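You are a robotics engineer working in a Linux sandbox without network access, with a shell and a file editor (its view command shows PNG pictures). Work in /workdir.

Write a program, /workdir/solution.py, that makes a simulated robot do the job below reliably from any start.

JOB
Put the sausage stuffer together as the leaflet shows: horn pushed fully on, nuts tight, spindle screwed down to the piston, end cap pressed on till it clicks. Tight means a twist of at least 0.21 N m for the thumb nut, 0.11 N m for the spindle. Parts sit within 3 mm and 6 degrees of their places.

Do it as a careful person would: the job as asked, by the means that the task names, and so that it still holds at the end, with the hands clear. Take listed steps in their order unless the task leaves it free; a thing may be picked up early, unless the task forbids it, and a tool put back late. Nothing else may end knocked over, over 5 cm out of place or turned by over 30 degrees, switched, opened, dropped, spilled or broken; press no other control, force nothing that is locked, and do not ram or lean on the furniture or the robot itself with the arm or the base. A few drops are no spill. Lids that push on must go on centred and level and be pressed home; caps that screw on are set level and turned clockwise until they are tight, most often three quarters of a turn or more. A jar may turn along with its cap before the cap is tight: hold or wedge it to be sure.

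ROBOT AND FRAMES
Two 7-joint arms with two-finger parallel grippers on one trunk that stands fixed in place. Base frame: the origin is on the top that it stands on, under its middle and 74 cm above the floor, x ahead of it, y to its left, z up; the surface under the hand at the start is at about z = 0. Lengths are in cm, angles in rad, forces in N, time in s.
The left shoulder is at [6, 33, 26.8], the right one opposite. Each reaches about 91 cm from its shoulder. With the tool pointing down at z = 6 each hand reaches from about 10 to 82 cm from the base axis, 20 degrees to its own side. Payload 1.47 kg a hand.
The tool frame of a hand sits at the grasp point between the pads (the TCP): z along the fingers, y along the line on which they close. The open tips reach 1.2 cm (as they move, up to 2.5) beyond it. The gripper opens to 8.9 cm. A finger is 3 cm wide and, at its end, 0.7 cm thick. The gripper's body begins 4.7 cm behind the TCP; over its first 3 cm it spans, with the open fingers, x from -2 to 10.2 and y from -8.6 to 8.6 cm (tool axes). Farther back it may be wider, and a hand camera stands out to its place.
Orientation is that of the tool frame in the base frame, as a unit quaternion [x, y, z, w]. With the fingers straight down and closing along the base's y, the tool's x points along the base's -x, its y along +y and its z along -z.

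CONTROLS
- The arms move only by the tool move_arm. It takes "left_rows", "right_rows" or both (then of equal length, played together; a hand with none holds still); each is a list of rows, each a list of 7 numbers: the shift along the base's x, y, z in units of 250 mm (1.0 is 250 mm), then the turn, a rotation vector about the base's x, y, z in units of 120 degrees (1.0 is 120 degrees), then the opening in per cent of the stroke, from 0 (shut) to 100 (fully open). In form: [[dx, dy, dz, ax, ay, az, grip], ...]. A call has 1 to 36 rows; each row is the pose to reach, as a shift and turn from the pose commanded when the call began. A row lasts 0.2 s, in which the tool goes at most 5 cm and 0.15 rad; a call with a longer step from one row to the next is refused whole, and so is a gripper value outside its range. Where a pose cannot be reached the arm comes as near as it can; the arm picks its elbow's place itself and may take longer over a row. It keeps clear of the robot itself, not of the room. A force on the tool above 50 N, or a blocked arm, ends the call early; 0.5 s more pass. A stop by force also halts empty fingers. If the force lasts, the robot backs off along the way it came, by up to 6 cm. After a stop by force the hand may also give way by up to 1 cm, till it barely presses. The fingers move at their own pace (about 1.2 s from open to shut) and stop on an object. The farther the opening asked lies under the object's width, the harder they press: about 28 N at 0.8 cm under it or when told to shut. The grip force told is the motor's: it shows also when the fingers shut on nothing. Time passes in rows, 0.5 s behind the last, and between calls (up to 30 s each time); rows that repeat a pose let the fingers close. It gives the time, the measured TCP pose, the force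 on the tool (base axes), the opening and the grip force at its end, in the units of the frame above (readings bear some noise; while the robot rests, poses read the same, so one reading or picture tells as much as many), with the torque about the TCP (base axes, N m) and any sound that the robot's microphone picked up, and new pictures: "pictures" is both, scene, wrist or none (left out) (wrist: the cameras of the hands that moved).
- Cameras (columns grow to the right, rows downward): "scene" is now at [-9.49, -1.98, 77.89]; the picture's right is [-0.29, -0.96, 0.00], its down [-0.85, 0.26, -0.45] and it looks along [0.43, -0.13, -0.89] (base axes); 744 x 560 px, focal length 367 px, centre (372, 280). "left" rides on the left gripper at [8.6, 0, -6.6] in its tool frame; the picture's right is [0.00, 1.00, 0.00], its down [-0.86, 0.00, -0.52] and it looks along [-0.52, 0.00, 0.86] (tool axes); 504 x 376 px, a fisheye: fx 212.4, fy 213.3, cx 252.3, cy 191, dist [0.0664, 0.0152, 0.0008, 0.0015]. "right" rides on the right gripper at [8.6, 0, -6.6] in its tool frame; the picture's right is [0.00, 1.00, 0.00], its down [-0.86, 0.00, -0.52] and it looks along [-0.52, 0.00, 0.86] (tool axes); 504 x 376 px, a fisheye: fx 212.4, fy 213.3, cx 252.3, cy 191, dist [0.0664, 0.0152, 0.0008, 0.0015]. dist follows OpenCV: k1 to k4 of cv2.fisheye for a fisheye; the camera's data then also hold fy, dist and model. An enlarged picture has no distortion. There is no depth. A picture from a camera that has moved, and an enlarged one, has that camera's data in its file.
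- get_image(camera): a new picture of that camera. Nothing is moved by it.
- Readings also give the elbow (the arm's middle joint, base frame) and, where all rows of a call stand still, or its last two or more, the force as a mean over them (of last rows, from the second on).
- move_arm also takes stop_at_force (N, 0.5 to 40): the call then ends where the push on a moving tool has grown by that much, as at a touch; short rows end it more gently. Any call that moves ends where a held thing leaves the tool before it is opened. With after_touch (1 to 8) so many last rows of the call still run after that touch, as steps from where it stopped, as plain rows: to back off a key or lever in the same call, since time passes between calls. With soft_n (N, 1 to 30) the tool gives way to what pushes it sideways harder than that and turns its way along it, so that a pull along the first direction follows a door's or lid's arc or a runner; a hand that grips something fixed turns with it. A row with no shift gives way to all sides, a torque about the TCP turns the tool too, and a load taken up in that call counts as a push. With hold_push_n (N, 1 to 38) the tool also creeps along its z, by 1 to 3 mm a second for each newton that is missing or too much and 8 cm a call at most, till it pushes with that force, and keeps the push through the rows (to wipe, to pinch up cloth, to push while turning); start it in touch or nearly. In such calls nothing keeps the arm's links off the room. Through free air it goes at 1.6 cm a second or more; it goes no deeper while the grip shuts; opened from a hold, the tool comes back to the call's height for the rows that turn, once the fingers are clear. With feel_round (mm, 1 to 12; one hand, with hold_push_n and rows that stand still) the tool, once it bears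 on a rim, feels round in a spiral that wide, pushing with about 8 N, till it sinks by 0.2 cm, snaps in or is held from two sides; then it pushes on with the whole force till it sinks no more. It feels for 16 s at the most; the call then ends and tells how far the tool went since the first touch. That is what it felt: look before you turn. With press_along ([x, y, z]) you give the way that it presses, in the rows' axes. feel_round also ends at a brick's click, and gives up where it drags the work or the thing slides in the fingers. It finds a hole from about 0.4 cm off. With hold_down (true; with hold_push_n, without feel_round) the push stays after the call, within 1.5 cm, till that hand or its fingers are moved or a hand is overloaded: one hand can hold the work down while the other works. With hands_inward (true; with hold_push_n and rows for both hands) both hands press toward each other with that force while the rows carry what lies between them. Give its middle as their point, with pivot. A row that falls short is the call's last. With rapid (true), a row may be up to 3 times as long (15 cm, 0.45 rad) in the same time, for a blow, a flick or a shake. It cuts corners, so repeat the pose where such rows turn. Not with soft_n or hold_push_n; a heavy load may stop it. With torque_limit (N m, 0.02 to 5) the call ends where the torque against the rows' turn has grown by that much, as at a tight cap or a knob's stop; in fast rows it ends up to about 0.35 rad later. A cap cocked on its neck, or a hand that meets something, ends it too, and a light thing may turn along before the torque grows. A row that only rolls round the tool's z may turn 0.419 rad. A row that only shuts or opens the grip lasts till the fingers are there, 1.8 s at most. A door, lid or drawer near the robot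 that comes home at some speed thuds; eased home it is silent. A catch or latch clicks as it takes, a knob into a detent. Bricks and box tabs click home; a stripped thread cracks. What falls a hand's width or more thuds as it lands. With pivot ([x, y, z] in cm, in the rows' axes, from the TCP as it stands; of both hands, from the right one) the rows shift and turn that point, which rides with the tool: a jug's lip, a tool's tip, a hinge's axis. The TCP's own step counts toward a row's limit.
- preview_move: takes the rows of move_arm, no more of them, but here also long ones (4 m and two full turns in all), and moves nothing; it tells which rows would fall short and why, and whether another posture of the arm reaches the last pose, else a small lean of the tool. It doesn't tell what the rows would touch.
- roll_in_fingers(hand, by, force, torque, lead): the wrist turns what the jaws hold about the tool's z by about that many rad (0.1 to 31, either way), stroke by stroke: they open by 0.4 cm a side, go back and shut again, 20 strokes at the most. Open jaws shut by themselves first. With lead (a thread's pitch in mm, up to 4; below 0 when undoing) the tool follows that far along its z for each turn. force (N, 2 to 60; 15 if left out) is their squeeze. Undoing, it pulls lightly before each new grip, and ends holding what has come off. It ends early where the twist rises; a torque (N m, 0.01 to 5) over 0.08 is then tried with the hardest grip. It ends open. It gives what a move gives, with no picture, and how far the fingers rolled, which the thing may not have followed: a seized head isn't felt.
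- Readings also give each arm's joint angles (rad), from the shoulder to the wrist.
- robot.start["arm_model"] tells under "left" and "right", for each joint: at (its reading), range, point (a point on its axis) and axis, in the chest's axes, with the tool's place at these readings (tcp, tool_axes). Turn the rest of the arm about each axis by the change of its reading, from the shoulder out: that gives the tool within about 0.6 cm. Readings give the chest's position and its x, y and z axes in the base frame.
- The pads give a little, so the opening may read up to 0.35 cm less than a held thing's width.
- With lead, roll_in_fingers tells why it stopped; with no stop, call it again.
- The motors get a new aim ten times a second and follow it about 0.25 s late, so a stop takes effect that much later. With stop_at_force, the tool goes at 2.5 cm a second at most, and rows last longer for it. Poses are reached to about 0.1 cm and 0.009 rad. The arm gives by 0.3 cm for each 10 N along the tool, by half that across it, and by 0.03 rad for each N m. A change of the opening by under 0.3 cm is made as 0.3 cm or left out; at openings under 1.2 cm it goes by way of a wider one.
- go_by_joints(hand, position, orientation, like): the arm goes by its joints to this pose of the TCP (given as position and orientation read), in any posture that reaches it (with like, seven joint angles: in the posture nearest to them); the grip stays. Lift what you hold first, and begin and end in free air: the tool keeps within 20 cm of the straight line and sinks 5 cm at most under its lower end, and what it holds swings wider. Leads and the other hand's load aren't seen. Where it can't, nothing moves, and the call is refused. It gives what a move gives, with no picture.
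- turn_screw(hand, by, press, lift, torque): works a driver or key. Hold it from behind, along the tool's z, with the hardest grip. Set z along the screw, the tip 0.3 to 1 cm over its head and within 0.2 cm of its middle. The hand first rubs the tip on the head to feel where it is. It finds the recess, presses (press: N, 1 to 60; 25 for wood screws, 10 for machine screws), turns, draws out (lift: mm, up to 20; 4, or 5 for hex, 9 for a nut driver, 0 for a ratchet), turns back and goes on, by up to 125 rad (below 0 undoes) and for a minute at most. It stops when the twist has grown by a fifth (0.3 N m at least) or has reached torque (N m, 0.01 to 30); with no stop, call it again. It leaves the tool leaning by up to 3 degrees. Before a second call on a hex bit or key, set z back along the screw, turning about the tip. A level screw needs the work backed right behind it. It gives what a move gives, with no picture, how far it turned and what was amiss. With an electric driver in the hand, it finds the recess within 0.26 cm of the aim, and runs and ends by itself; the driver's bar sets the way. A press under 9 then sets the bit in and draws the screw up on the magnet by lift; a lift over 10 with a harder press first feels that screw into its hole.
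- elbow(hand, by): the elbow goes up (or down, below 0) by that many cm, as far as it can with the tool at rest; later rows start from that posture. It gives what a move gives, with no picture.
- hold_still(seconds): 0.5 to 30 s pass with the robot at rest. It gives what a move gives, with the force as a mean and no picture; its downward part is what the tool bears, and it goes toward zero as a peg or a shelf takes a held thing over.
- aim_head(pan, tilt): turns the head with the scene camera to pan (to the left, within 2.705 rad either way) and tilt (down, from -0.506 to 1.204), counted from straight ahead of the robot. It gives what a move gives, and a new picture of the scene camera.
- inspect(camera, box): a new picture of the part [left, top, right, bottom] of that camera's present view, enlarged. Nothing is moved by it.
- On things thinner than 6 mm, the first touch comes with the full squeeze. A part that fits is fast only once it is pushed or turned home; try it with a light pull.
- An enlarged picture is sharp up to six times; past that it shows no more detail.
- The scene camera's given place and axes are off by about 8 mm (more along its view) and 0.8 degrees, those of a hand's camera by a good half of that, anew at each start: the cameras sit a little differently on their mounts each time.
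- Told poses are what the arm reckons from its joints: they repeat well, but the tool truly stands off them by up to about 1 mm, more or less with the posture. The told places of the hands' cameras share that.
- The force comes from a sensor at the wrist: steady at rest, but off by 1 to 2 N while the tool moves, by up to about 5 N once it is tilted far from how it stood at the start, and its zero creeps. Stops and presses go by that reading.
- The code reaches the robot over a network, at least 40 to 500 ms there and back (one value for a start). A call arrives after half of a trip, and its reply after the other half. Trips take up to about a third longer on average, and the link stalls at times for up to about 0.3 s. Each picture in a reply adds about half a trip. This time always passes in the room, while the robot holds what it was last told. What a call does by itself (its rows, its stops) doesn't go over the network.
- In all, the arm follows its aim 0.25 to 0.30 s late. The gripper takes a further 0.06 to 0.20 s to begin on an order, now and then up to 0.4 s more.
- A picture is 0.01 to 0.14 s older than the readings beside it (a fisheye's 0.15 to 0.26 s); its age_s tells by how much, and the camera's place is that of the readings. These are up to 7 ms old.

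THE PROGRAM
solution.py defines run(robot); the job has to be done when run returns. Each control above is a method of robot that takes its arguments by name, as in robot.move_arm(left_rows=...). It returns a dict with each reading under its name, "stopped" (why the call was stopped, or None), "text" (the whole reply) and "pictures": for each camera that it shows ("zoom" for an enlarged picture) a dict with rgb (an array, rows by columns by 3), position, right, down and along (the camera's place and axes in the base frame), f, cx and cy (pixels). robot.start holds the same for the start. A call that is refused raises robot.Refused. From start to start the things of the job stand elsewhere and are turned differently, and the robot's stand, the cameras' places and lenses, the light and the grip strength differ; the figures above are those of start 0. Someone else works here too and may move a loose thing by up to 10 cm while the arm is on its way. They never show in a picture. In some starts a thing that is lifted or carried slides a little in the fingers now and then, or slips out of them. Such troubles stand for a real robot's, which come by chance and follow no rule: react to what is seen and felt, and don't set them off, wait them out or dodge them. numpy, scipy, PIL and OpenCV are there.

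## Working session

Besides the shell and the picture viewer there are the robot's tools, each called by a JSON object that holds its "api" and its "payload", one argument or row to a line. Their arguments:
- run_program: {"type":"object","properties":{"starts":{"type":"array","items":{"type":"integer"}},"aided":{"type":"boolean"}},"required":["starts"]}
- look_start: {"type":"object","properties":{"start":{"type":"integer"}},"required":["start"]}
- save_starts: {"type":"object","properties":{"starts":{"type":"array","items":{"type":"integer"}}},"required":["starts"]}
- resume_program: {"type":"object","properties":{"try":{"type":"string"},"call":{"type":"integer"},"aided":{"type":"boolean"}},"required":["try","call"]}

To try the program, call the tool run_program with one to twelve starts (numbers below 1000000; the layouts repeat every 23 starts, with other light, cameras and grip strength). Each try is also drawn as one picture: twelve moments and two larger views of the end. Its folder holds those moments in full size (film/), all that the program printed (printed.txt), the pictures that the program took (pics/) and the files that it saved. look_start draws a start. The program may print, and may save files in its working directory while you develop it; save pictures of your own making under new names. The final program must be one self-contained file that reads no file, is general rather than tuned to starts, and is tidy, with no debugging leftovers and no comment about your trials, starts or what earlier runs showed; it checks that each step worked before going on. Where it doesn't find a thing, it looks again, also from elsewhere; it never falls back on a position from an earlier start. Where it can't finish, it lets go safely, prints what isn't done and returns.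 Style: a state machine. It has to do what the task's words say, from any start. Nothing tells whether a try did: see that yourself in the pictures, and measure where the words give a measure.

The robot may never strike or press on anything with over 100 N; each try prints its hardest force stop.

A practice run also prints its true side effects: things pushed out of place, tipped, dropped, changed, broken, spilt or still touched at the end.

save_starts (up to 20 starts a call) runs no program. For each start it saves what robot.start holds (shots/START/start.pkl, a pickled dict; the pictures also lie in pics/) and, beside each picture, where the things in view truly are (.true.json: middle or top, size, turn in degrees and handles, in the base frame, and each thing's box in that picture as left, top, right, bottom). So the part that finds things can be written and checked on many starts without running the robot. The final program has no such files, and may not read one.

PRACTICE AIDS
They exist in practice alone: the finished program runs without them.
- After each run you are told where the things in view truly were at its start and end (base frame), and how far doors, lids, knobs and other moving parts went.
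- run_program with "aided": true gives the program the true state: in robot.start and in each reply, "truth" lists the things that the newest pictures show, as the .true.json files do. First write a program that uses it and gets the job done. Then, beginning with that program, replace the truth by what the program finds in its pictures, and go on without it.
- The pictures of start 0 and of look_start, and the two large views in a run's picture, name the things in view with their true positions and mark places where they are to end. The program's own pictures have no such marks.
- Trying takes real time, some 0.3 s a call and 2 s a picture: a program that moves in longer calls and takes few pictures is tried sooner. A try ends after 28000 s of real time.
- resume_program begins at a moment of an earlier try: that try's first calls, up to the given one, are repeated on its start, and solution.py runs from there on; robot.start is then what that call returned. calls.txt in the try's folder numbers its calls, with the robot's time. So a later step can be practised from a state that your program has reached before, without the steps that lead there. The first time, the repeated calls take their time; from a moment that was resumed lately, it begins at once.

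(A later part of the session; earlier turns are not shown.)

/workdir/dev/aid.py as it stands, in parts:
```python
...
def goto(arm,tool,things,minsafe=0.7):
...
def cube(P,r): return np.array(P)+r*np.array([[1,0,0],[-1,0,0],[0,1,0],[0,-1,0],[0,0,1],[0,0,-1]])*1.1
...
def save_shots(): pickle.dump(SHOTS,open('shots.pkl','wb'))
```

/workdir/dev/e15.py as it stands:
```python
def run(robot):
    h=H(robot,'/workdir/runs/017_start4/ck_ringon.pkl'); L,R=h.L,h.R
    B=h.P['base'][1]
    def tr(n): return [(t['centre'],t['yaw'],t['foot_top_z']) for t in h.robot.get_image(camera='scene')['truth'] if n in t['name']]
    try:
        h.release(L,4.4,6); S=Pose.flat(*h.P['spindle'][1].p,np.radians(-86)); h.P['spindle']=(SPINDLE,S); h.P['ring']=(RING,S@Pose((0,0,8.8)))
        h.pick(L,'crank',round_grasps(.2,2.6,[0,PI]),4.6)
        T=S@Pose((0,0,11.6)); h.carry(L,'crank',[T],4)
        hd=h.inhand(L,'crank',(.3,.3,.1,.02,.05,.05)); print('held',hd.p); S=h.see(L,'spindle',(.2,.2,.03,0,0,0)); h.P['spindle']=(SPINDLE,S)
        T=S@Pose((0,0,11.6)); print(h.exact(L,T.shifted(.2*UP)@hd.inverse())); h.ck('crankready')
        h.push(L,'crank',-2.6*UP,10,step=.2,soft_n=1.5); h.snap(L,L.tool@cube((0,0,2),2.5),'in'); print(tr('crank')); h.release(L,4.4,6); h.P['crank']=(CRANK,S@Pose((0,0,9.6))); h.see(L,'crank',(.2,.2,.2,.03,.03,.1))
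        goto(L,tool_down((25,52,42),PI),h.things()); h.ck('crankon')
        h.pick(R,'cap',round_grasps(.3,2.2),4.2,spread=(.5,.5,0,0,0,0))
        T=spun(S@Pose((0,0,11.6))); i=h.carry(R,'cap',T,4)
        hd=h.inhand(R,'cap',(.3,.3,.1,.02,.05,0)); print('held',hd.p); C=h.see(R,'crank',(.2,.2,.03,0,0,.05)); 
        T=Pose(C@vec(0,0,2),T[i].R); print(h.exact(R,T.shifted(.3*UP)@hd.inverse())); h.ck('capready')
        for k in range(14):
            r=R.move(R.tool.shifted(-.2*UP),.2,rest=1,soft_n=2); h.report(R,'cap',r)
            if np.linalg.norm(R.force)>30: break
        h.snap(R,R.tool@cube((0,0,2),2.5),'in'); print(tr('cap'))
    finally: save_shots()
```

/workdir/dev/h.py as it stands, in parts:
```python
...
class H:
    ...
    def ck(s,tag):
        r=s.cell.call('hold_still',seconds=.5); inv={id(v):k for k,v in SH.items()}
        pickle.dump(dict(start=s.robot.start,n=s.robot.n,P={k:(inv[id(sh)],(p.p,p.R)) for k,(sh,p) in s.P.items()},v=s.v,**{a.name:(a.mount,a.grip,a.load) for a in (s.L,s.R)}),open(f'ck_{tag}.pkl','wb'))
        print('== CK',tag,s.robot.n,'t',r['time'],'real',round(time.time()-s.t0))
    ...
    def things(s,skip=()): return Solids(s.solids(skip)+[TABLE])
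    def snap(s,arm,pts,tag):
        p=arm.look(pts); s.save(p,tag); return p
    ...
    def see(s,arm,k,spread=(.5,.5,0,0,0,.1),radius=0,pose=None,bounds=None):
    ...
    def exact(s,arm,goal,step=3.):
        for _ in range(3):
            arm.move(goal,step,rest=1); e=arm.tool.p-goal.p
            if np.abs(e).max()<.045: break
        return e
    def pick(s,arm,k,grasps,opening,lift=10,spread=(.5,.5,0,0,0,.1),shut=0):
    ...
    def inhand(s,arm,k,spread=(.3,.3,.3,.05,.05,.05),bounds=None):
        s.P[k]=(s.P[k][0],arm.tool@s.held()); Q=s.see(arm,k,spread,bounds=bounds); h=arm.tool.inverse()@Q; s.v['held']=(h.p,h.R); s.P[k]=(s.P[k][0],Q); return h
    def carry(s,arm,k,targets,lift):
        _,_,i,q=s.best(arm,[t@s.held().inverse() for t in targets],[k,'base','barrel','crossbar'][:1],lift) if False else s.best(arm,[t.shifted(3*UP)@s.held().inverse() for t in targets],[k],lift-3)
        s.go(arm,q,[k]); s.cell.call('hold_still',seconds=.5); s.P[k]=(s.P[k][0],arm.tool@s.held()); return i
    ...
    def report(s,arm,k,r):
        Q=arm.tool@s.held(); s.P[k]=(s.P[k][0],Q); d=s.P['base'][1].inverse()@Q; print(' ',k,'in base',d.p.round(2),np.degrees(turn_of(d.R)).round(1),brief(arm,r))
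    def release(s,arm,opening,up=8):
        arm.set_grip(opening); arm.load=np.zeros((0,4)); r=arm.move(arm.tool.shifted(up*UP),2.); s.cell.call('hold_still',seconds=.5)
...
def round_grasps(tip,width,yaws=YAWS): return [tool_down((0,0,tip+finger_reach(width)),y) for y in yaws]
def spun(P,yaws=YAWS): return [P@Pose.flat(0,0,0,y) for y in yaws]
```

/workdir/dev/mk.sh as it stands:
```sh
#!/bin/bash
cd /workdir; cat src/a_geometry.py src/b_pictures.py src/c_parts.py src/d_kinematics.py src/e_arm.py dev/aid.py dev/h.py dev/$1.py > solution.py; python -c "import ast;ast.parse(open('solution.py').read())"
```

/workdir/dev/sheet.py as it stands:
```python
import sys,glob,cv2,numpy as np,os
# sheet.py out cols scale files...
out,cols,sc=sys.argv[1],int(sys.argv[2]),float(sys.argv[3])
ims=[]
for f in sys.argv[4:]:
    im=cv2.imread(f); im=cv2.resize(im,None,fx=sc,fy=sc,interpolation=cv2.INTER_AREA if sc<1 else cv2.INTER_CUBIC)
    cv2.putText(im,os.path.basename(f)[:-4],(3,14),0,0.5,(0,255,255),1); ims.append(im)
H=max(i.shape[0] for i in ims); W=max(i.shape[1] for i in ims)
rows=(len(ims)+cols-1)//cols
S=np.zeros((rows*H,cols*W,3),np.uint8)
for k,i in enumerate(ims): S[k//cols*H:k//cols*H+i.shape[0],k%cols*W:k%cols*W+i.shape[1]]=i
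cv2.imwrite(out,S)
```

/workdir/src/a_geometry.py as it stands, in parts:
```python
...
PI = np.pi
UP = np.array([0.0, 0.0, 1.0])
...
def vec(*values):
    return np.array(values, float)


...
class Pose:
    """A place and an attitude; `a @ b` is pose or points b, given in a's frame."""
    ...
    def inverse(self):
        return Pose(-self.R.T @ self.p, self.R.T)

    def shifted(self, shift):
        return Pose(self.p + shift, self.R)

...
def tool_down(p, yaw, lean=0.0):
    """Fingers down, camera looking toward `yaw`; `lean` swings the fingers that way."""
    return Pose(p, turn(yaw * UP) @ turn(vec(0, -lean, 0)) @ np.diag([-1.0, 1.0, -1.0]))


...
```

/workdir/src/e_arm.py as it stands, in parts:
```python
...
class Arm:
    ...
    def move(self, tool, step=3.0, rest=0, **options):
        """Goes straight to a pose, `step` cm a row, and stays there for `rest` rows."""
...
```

{"api": "resume_program", "payload": {
  "try": "017_start4",
  "call": 342,
  "aided": true
}}

```text
start 4: the program crashed; ended at 780 s after 32 calls; force stops 0; side effects: none; picture: runs/019_start4/film.png
truly, at the start (base frame, cm): stuffer base middle [29.3, 4.2, 7.9], turned -93.0 degrees; drip dish middle [39.4, -23.7, 1.1], turned 152.0 degrees; stuffer barrel middle [27.7, -15.0, 5.0], turned -8.0 degrees; stuffing horn middle [34.4, 27.5, 2.7], turned -79.0 degrees; piston middle [17.9, -11.7, 2.1], turned -125.0 degrees; crossbar middle [36.3, -41.8, 0.6], turned -88.0 degrees; spacer ring middle [44.4, 37.6, 0.4], turned 20.0 degrees; crank middle [49.8, 28.9, 2.2], turned -176.0 degrees; thumb nut middle [20.6, -27.3, 0.7], turned 122.0 degrees; thumb nut middle [41.6, -9.2, 0.7], turned 101.0 degrees; spindle middle [35.6, 21.1, 6.6],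 turned -79.0 degrees; end cap middle [15.7, 29.2, 0.9], turned 4.0 degrees; leaflet middle [57.7, -7.5, 13.3], turned -94.0 degrees; parts rest middle [34.9, 24.5, 1.6], turned -79.0 degrees
truly, at the end (base frame, cm): stuffer base middle [29.3, 4.2, 7.9], turned -93.0 degrees; drip dish middle [23.1, 4.6, 2.1], turned -160.0 degrees; stuffer barrel middle [32.2, 4.0, 6.0], turned -92.0 degrees; stuffing horn middle [25.7, 4.3, 5.2], turned -92.0 degrees; piston middle [33.9, 4.1, 9.9], turned -123.0 degrees; crossbar middle [33.8, 4.0, 13.6], turned -93.0 degrees; spacer ring middle [33.9, 3.9, 21.3], turned -33.0 degrees; crank middle [34.1, 0.6, 23.6], turned -86.0 degrees; thumb nut middle [20.6, -27.3, 0.7], turned 122.0 degrees; thumb nut middle [33.6, -1.8, 14.9], turned 101.0 degrees; spindle middle [33.8, 4.0, 18.0], turned -86.0 degrees; end cap middle [15.7, 29.2, 0.9], turned 4.0 degrees; leaflet middle [57.7, -7.5, 13.3], turned -94.0 degrees; parts rest middle [34.9, 24.5, 1.6], turned -79.0 degrees
.3 [ 0.81 -0.25  0.    2.08  0.    1.32  2.45]
 route 2 1.56
 see crank sup 0.78 d [-0.032 -0.062  0.025] [ 0.07  0.02 -0.03]
held [ 0.04191231 -0.01281276  2.6654454 ]
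 see spindle sup 0.39 d [-0.011  0.006  0.01 ] [0. 0. 0.]
[-0.01774326 -0.02848671  0.02382708]
== CK crankready 361 t 760.8 real 22
  crank in base [ 0.03  4.41 21.74] [ 0.  -0.   7.2] F[-0.6  1.1  3.9] M[0.14 0.03 0.01] o2.32 g27.9 
[([34.1, 0.9, 23.9], -85.0, [21.7, 26.1])]
 see crank sup 0.76 d [-0.073 -0.004  0.026] [ 0.22  8.48 -0.26]
== CK crankon 371 t 775.3 real 38
 best right 9 safety -1.55 [ 1.42  0.64  0.    1.44 -0.    1.07 -0.22]
 route 2 -30.86
Traceback (most recent call last):
  File "solution.py", line 622, in follow
    reply = self.cell.call("go_by_joints", hand=self.name, position=tool.p.tolist(), like=q.tolist(),
  File "solution.py", line 663, in call
    reply = getattr(self.robot, control)(**arguments)
  File "solution.py", line 717, in f
    return getattr(s.r,name)(**k)
           ~~~~~~~~~~~~~~~~~^^^^^
Refused: it found no way there; nothing moved

During handling of the above exception, another exception occurred:

Traceback (most recent call last):
  File "solution.py", line 833, in run
    h.pick(R,'cap',round_grasps(.3,2.2),4.2,spread=(.5,.5,0,0,0,0))
    ~~~~~~^^^^^^^^^^^^^^^^^^^^^^^^^^^^^^^^^^^^^^^^^^^^^^^^^^^^^^^^^
  File "solution.py", line 799, in pick
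    _,_,i,q=s.best(arm,[P@g for g in grasps],[k],lift); s.go(arm,q); s.cell.call('hold_still',seconds=.5)
                                                        ~~~~^^^^^^^
  File "solution.py", line 791, in go
    route,score=arm.route(q,s.things(skip)); print(' route',len(route),round(score,2)); arm.follow(route)
                                                                                        ~~~~~~~~~~^^^^^^^
  File "solution.py", line 625, in follow
    raise Trouble(f"the {self.name} arm has no way there: {refusal}")
<run_path>.Trouble: the right arm has no way there: it found no way there; nothing moved
```

```bash
cd /workdir; head -24 runs/019_start4/printed.txt | cut -c1-170; python dev/sheet.py pics/s.png 5 0.7 runs/019_start4/v*.png
```

```text
 best left 0 safety 3.1 [ 0.08  0.14  0.    2.19 -0.    0.82  0.15]
 route 4 1.5
 see crank sup 0.83 d [0.046 0.09  0.   ] [ 0.    0.   -0.54]
 down [-0.01  0.02 -0.  ] F[-0.1 -0.3  0.1] M[ 0.04 -0.01  0.  ] o4.68 g0.0 
 shut F[ 0.2 -0.3  0.1] M[0.04 0.05 0.  ] o2.32 g27.5 
 lifted F[ 0.5 -0.1 -0.8] M[0.02 0.03 0.  ] o2.32 g28.4 
 best left 0 safety 4.3 [ 0.81 -0.25  0.    2.08  0.    1.32  2.45]
 route 2 1.56
 see crank sup 0.78 d [-0.032 -0.062  0.025] [ 0.07  0.02 -0.03]
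held [ 0.04191231 -0.01281276  2.6654454 ]
 see spindle sup 0.39 d [-0.011  0.006  0.01 ] [0. 0. 0.]
[-0.01774326 -0.02848671  0.02382708]
== CK crankready 361 t 760.8 real 22
  crank in base [ 0.03  4.41 21.74] [ 0.  -0.   7.2] F[-0.6  1.1  3.9] M[0.14 0.03 0.01] o2.32 g27.9 
[([34.1, 0.9, 23.9], -85.0, [21.7, 26.1])]
 see crank sup 0.76 d [-0.073 -0.004  0.026] [ 0.22  8.48 -0.26]
== CK crankon 371 t 775.3 real 38
 best right 9 safety -1.55 [ 1.42  0.64  0.    1.44 -0.    1.07 -0.22]
 route 2 -30.86
Traceback (most recent call last):
  File "solution.py", line 622, in follow
    reply = self.cell.call("go_by_joints", hand=self.name, position=tool.p.tolist(), like=q.tolist(),
  File "solution.py", line 663, in call
```

View /workdir/pics/s.png

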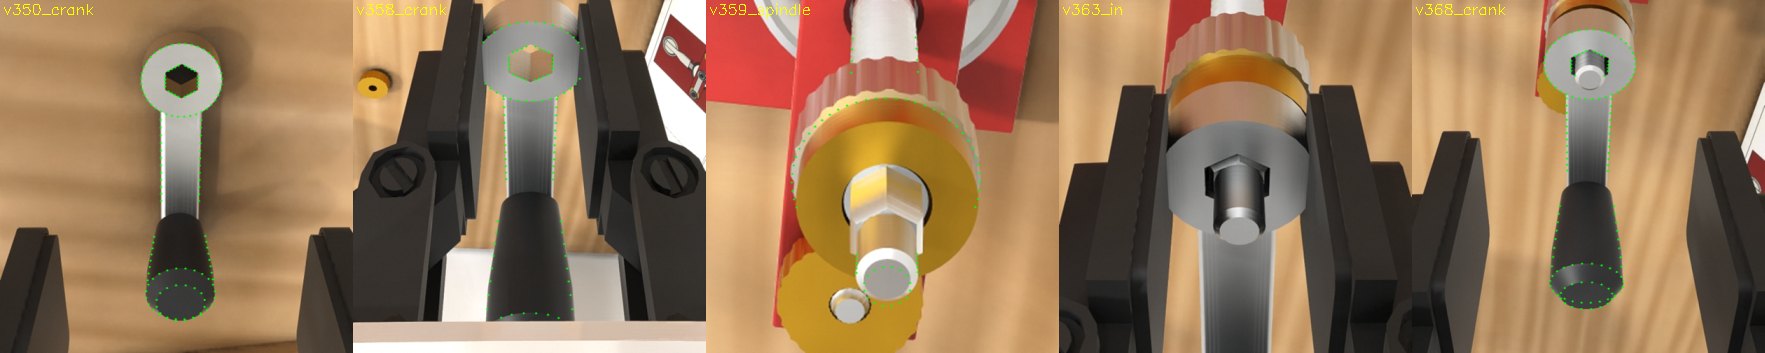

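```bash
cd /workdir
cat > dev/e16.py <<'E'
def run(robot):
    h=H(robot,'/workdir/runs/019_start4/ck_crankon.pkl'); L,R=h.L,h.R
    B=h.P['base'][1]; S=h.P['spindle'][1]
    def tr(n): return [(t['centre'],t['yaw'],t['tilt'],t['foot_top_z']) for t in h.robot.get_image(camera='scene')['truth'] if n in t['name']]
    try:
        goto(L,tool_down((6,62,42),-PI/2),h.things()); print(L.q,tr('crank'))
        h.pick(R,'cap',round_grasps(.3,2.2),4.2,spread=(.5,.5,0,0,0,0))
        T=spun(S@Pose((0,0,11.6))); i=h.carry(R,'cap',T,4)
        hd=h.inhand(R,'cap',(.3,.3,.1,.02,.05,0)); print('held',hd.p); C=h.see(R,'spindle',(.2,.2,.03,0,0,0)); 
        T=Pose(C@vec(0,0,11.6),T[i].R); print(h.exact(R,T.shifted(.3*UP)@hd.inverse())); h.ck('capready')
        for k in range(14):
            r=R.move(R.tool.shifted(-.2*UP),.2,rest=1,soft_n=2); h.report(R,'cap',r)
            if np.linalg.norm(R.force)>30: break
        h.snap(R,R.tool@cube((0,0,2),2.5),'in'); print(tr('cap'),tr('crank'))
        h.release(R,4.2,5); print(tr('cap'),tr('crank')); h.snap(R,cube(S@vec(0,0,11),2.5),'done')
    finally: save_shots()
E
dev/mk.sh e16
```

```text
(no output)
```

{"api": "resume_program", "payload": {
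  "try": "019_start4",
  "call": 371,
  "aided": true
}}

```text
start 4: the program crashed; ended at 782 s after 6 calls; force stops 0; side effects: none; picture: runs/020_start4/film.png
truly, at the start (base frame, cm): stuffer base middle [29.3, 4.2, 7.9], turned -93.0 degrees; drip dish middle [39.4, -23.7, 1.1], turned 152.0 degrees; stuffer barrel middle [27.7, -15.0, 5.0], turned -8.0 degrees; stuffing horn middle [34.4, 27.5, 2.7], turned -79.0 degrees; piston middle [17.9, -11.7, 2.1], turned -125.0 degrees; crossbar middle [36.3, -41.8, 0.6], turned -88.0 degrees; spacer ring middle [44.4, 37.6, 0.4], turned 20.0 degrees; crank middle [49.8, 28.9, 2.2], turned -176.0 degrees; thumb nut middle [20.6, -27.3, 0.7], turned 122.0 degrees; thumb nut middle [41.6, -9.2, 0.7], turned 101.0 degrees; spindle middle [35.6, 21.1, 6.6], turned -79.0 degrees; end cap middle [15.7, 29.2, 0.9], turned 4.0 degrees; leaflet middle [57.7, -7.5, 13.3], turned -94.0 degrees; parts rest middle [34.9, 24.5, 1.6], turned -79.0 degrees
truly, at the end (base frame, cm): stuffer base middle [29.3, 4.2, 7.9], turned -93.0 degrees; drip dish middle [23.1, 4.6, 2.1], turned -160.0 degrees; stuffer barrel middle [32.2, 4.0, 6.0], turned -92.0 degrees; stuffing horn middle [25.7, 4.3, 5.2], turned -92.0 degrees; piston middle [33.9, 4.1, 9.9], turned -123.0 degrees; crossbar middle [33.8, 4.0, 13.6], turned -93.0 degrees; spacer ring middle [33.9, 3.9, 21.3], turned -33.0 degrees; crank middle [34.1, 0.6, 23.6], turned -86.0 degrees; thumb nut middle [20.6, -27.3, 0.7], turned 122.0 degrees; thumb nut middle [33.6, -1.8, 14.9], turned 101.0 degrees; spindle middle [33.8, 4.0, 18.0], turned -86.0 degrees; end cap middle [15.7, 29.2, 0.9], turned 4.0 degrees; leaflet middle [57.7,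 -7.5, 13.3], turned -94.0 degrees; parts rest middle [34.9, 24.5, 1.6], turned -79.0 degrees
[-1.573 -0.569  0.     2.002  0.     1.712  0.005] [([34.1, 0.6, 23.6], -86.0, 9, [20.8, 26.5])]
 best right 9 safety -2.66 [ 1.42  0.64  0.    1.44 -0.    1.07 -0.22]
 route 2 -53.18
Traceback (most recent call last):
  File "solution.py", line 622, in follow
    reply = self.cell.call("go_by_joints", hand=self.name, position=tool.p.tolist(), like=q.tolist(),
  File "solution.py", line 663, in call
    reply = getattr(self.robot, control)(**arguments)
  File "solution.py", line 717, in f
    return getattr(s.r,name)(**k)
           ~~~~~~~~~~~~~~~~~^^^^^
Refused: it found no way there; nothing moved

During handling of the above exception, another exception occurred:

Traceback (most recent call last):
  File "solution.py", line 827, in run
    h.pick(R,'cap',round_grasps(.3,2.2),4.2,spread=(.5,.5,0,0,0,0))
    ~~~~~~^^^^^^^^^^^^^^^^^^^^^^^^^^^^^^^^^^^^^^^^^^^^^^^^^^^^^^^^^
  File "solution.py", line 799, in pick
    _,_,i,q=s.best(arm,[P@g for g in grasps],[k],lift); s.go(arm,q); s.cell.call('hold_still',seconds=.5)
                                                        ~~~~^^^^^^^
  File "solution.py", line 791, in go
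    route,score=arm.route(q,s.things(skip)); print(' route',len(route),round(score,2)); arm.follow(route)
                                                                                        ~~~~~~~~~~^^^^^^^
  File "solution.py", line 625, in follow
    raise Trouble(f"the {self.name} arm has no way there: {refusal}")
<run_path>.Trouble: the right arm has no way there: it found no way there; nothing moved
```

```bash
cd /workdir; cat runs/020_start4/printed.txt | cut -c1-170; python dev/sheet.py pics/s.png 5 0.7 runs/020_start4/v*.png
```

```text
[-1.573 -0.569  0.     2.002  0.     1.712  0.005] [([34.1, 0.6, 23.6], -86.0, 9, [20.8, 26.5])]
 best right 9 safety -2.66 [ 1.42  0.64  0.    1.44 -0.    1.07 -0.22]
 route 2 -53.18
Traceback (most recent call last):
  File "solution.py", line 622, in follow
    reply = self.cell.call("go_by_joints", hand=self.name, position=tool.p.tolist(), like=q.tolist(),
  File "solution.py", line 663, in call
    reply = getattr(self.robot, control)(**arguments)
  File "solution.py", line 717, in f
    return getattr(s.r,name)(**k)
           ~~~~~~~~~~~~~~~~~^^^^^
Refused: it found no way there; nothing moved

During handling of the above exception, another exception occurred:

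Traceback (most recent call last):
  File "solution.py", line 827, in run
    h.pick(R,'cap',round_grasps(.3,2.2),4.2,spread=(.5,.5,0,0,0,0))
    ~~~~~~^^^^^^^^^^^^^^^^^^^^^^^^^^^^^^^^^^^^^^^^^^^^^^^^^^^^^^^^^
  File "solution.py", line 799, in pick
    _,_,i,q=s.best(arm,[P@g for g in grasps],[k],lift); s.go(arm,q); s.cell.call('hold_still',seconds=.5)
                                                        ~~~~^^^^^^^
  File "solution.py", line 791, in go
    route,score=arm.route(q,s.things(skip)); print(' route',len(route),round(score,2)); arm.follow(route)
                                                                                        ~~~~~~~~~~^^^^^^^
  File "solution.py", line 625, in follow
    raise Trouble(f"the {self.name} arm has no way there: {refusal}")
<run_path>.Trouble: the right arm has no way there: it found no way there; nothing moved[ WARN:0@0.008] global loadsave.cpp:275 findDecoder imread_('runs/020_start4/v*.png'): can't open/read file: check file path/integrity
Traceback (most recent call last):
  File "/workdir/dev/sheet.py", line 6, in <module>
    im=cv2.imread(f); im=cv2.resize(im,None,fx=sc,fy=sc,interpolation=cv2.INTER_AREA if sc<1 else cv2.INTER_CUBIC)
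                         ~~~~~~~~~~^^^^^^^^^^^^^^^^^^^^^^^^^^^^^^^^^^^^^^^^^^^^^^^^^^^^^^^^^^^^^^^^^^^^^^^^^^^^^^^
cv2.error: OpenCV(4.12.0) /io/opencv/modules/imgproc/src/resize.cpp:4208: error: (-215:Assertion failed) !ssize.empty() in function 'resize'
```

View /workdir/pics/s.png

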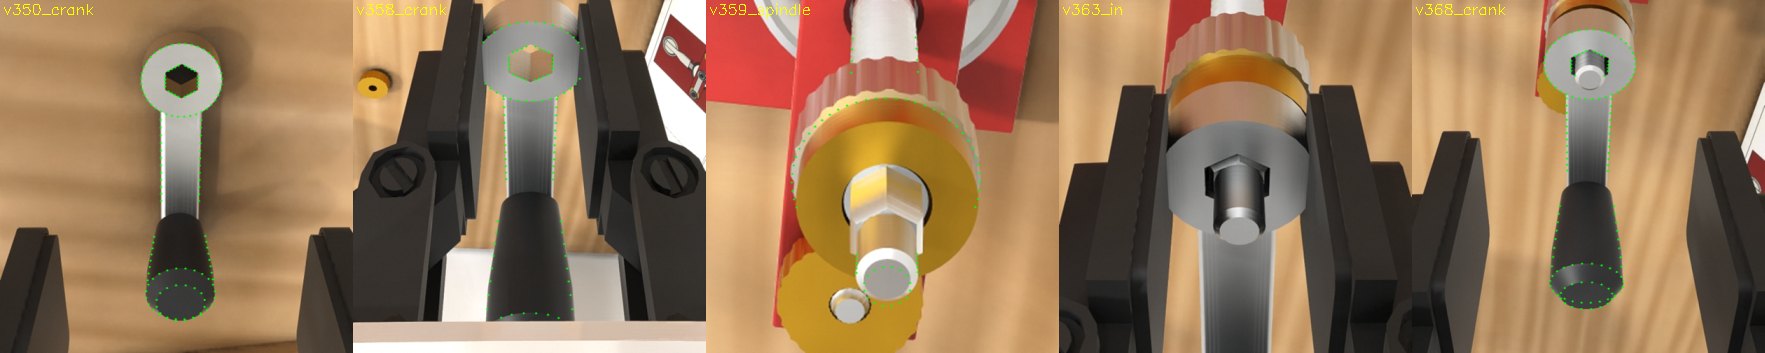

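```bash
cd /workdir; ls; wc -l src/* dev/*.py; ls runs
```

```text
dev
pics
runs
shots
solution.py
src
start0
tab.py
tab.txt
  112 src/a_geometry.py
  225 src/b_pictures.py
   65 src/c_parts.py
  123 src/d_kinematics.py
  148 src/e_arm.py
   33 dev/aid.py
   22 dev/e1.py
   13 dev/e10.py
   17 dev/e11.py
   12 dev/e12.py
   16 dev/e13.py
   10 dev/e14.py
   21 dev/e15.py
   16 dev/e16.py
   30 dev/e2.py
   19 dev/e3.py
   39 dev/e4.py
   19 dev/e5.py
   20 dev/e6.py
   14 dev/e7.py
   16 dev/e8.py
   17 dev/e9.py
  114 dev/h.py
   25 dev/kin_test.py
   13 dev/ld.py
    3 dev/m0.py
   18 dev/m1.py
   15 dev/m2.py
   33 dev/m3.py
    9 dev/m4.py
   54 dev/measure.py
   13 dev/pk.py
   12 dev/sheet.py
   18 dev/show_axes.py
   14 dev/show_balls.py
   12 dev/t1.py
   14 dev/t2.py
    7 dev/truth.py
  100 dev/xlib.py
 1481 total
003_start1
004_start0
005_start0
006_start0
007_start0
008_start4
009_start4
010_start4
011_start4
012_start4
013_start4
014_start4
015_start4
016_start4
017_start4
018_start4
019_start4
020_start4
```

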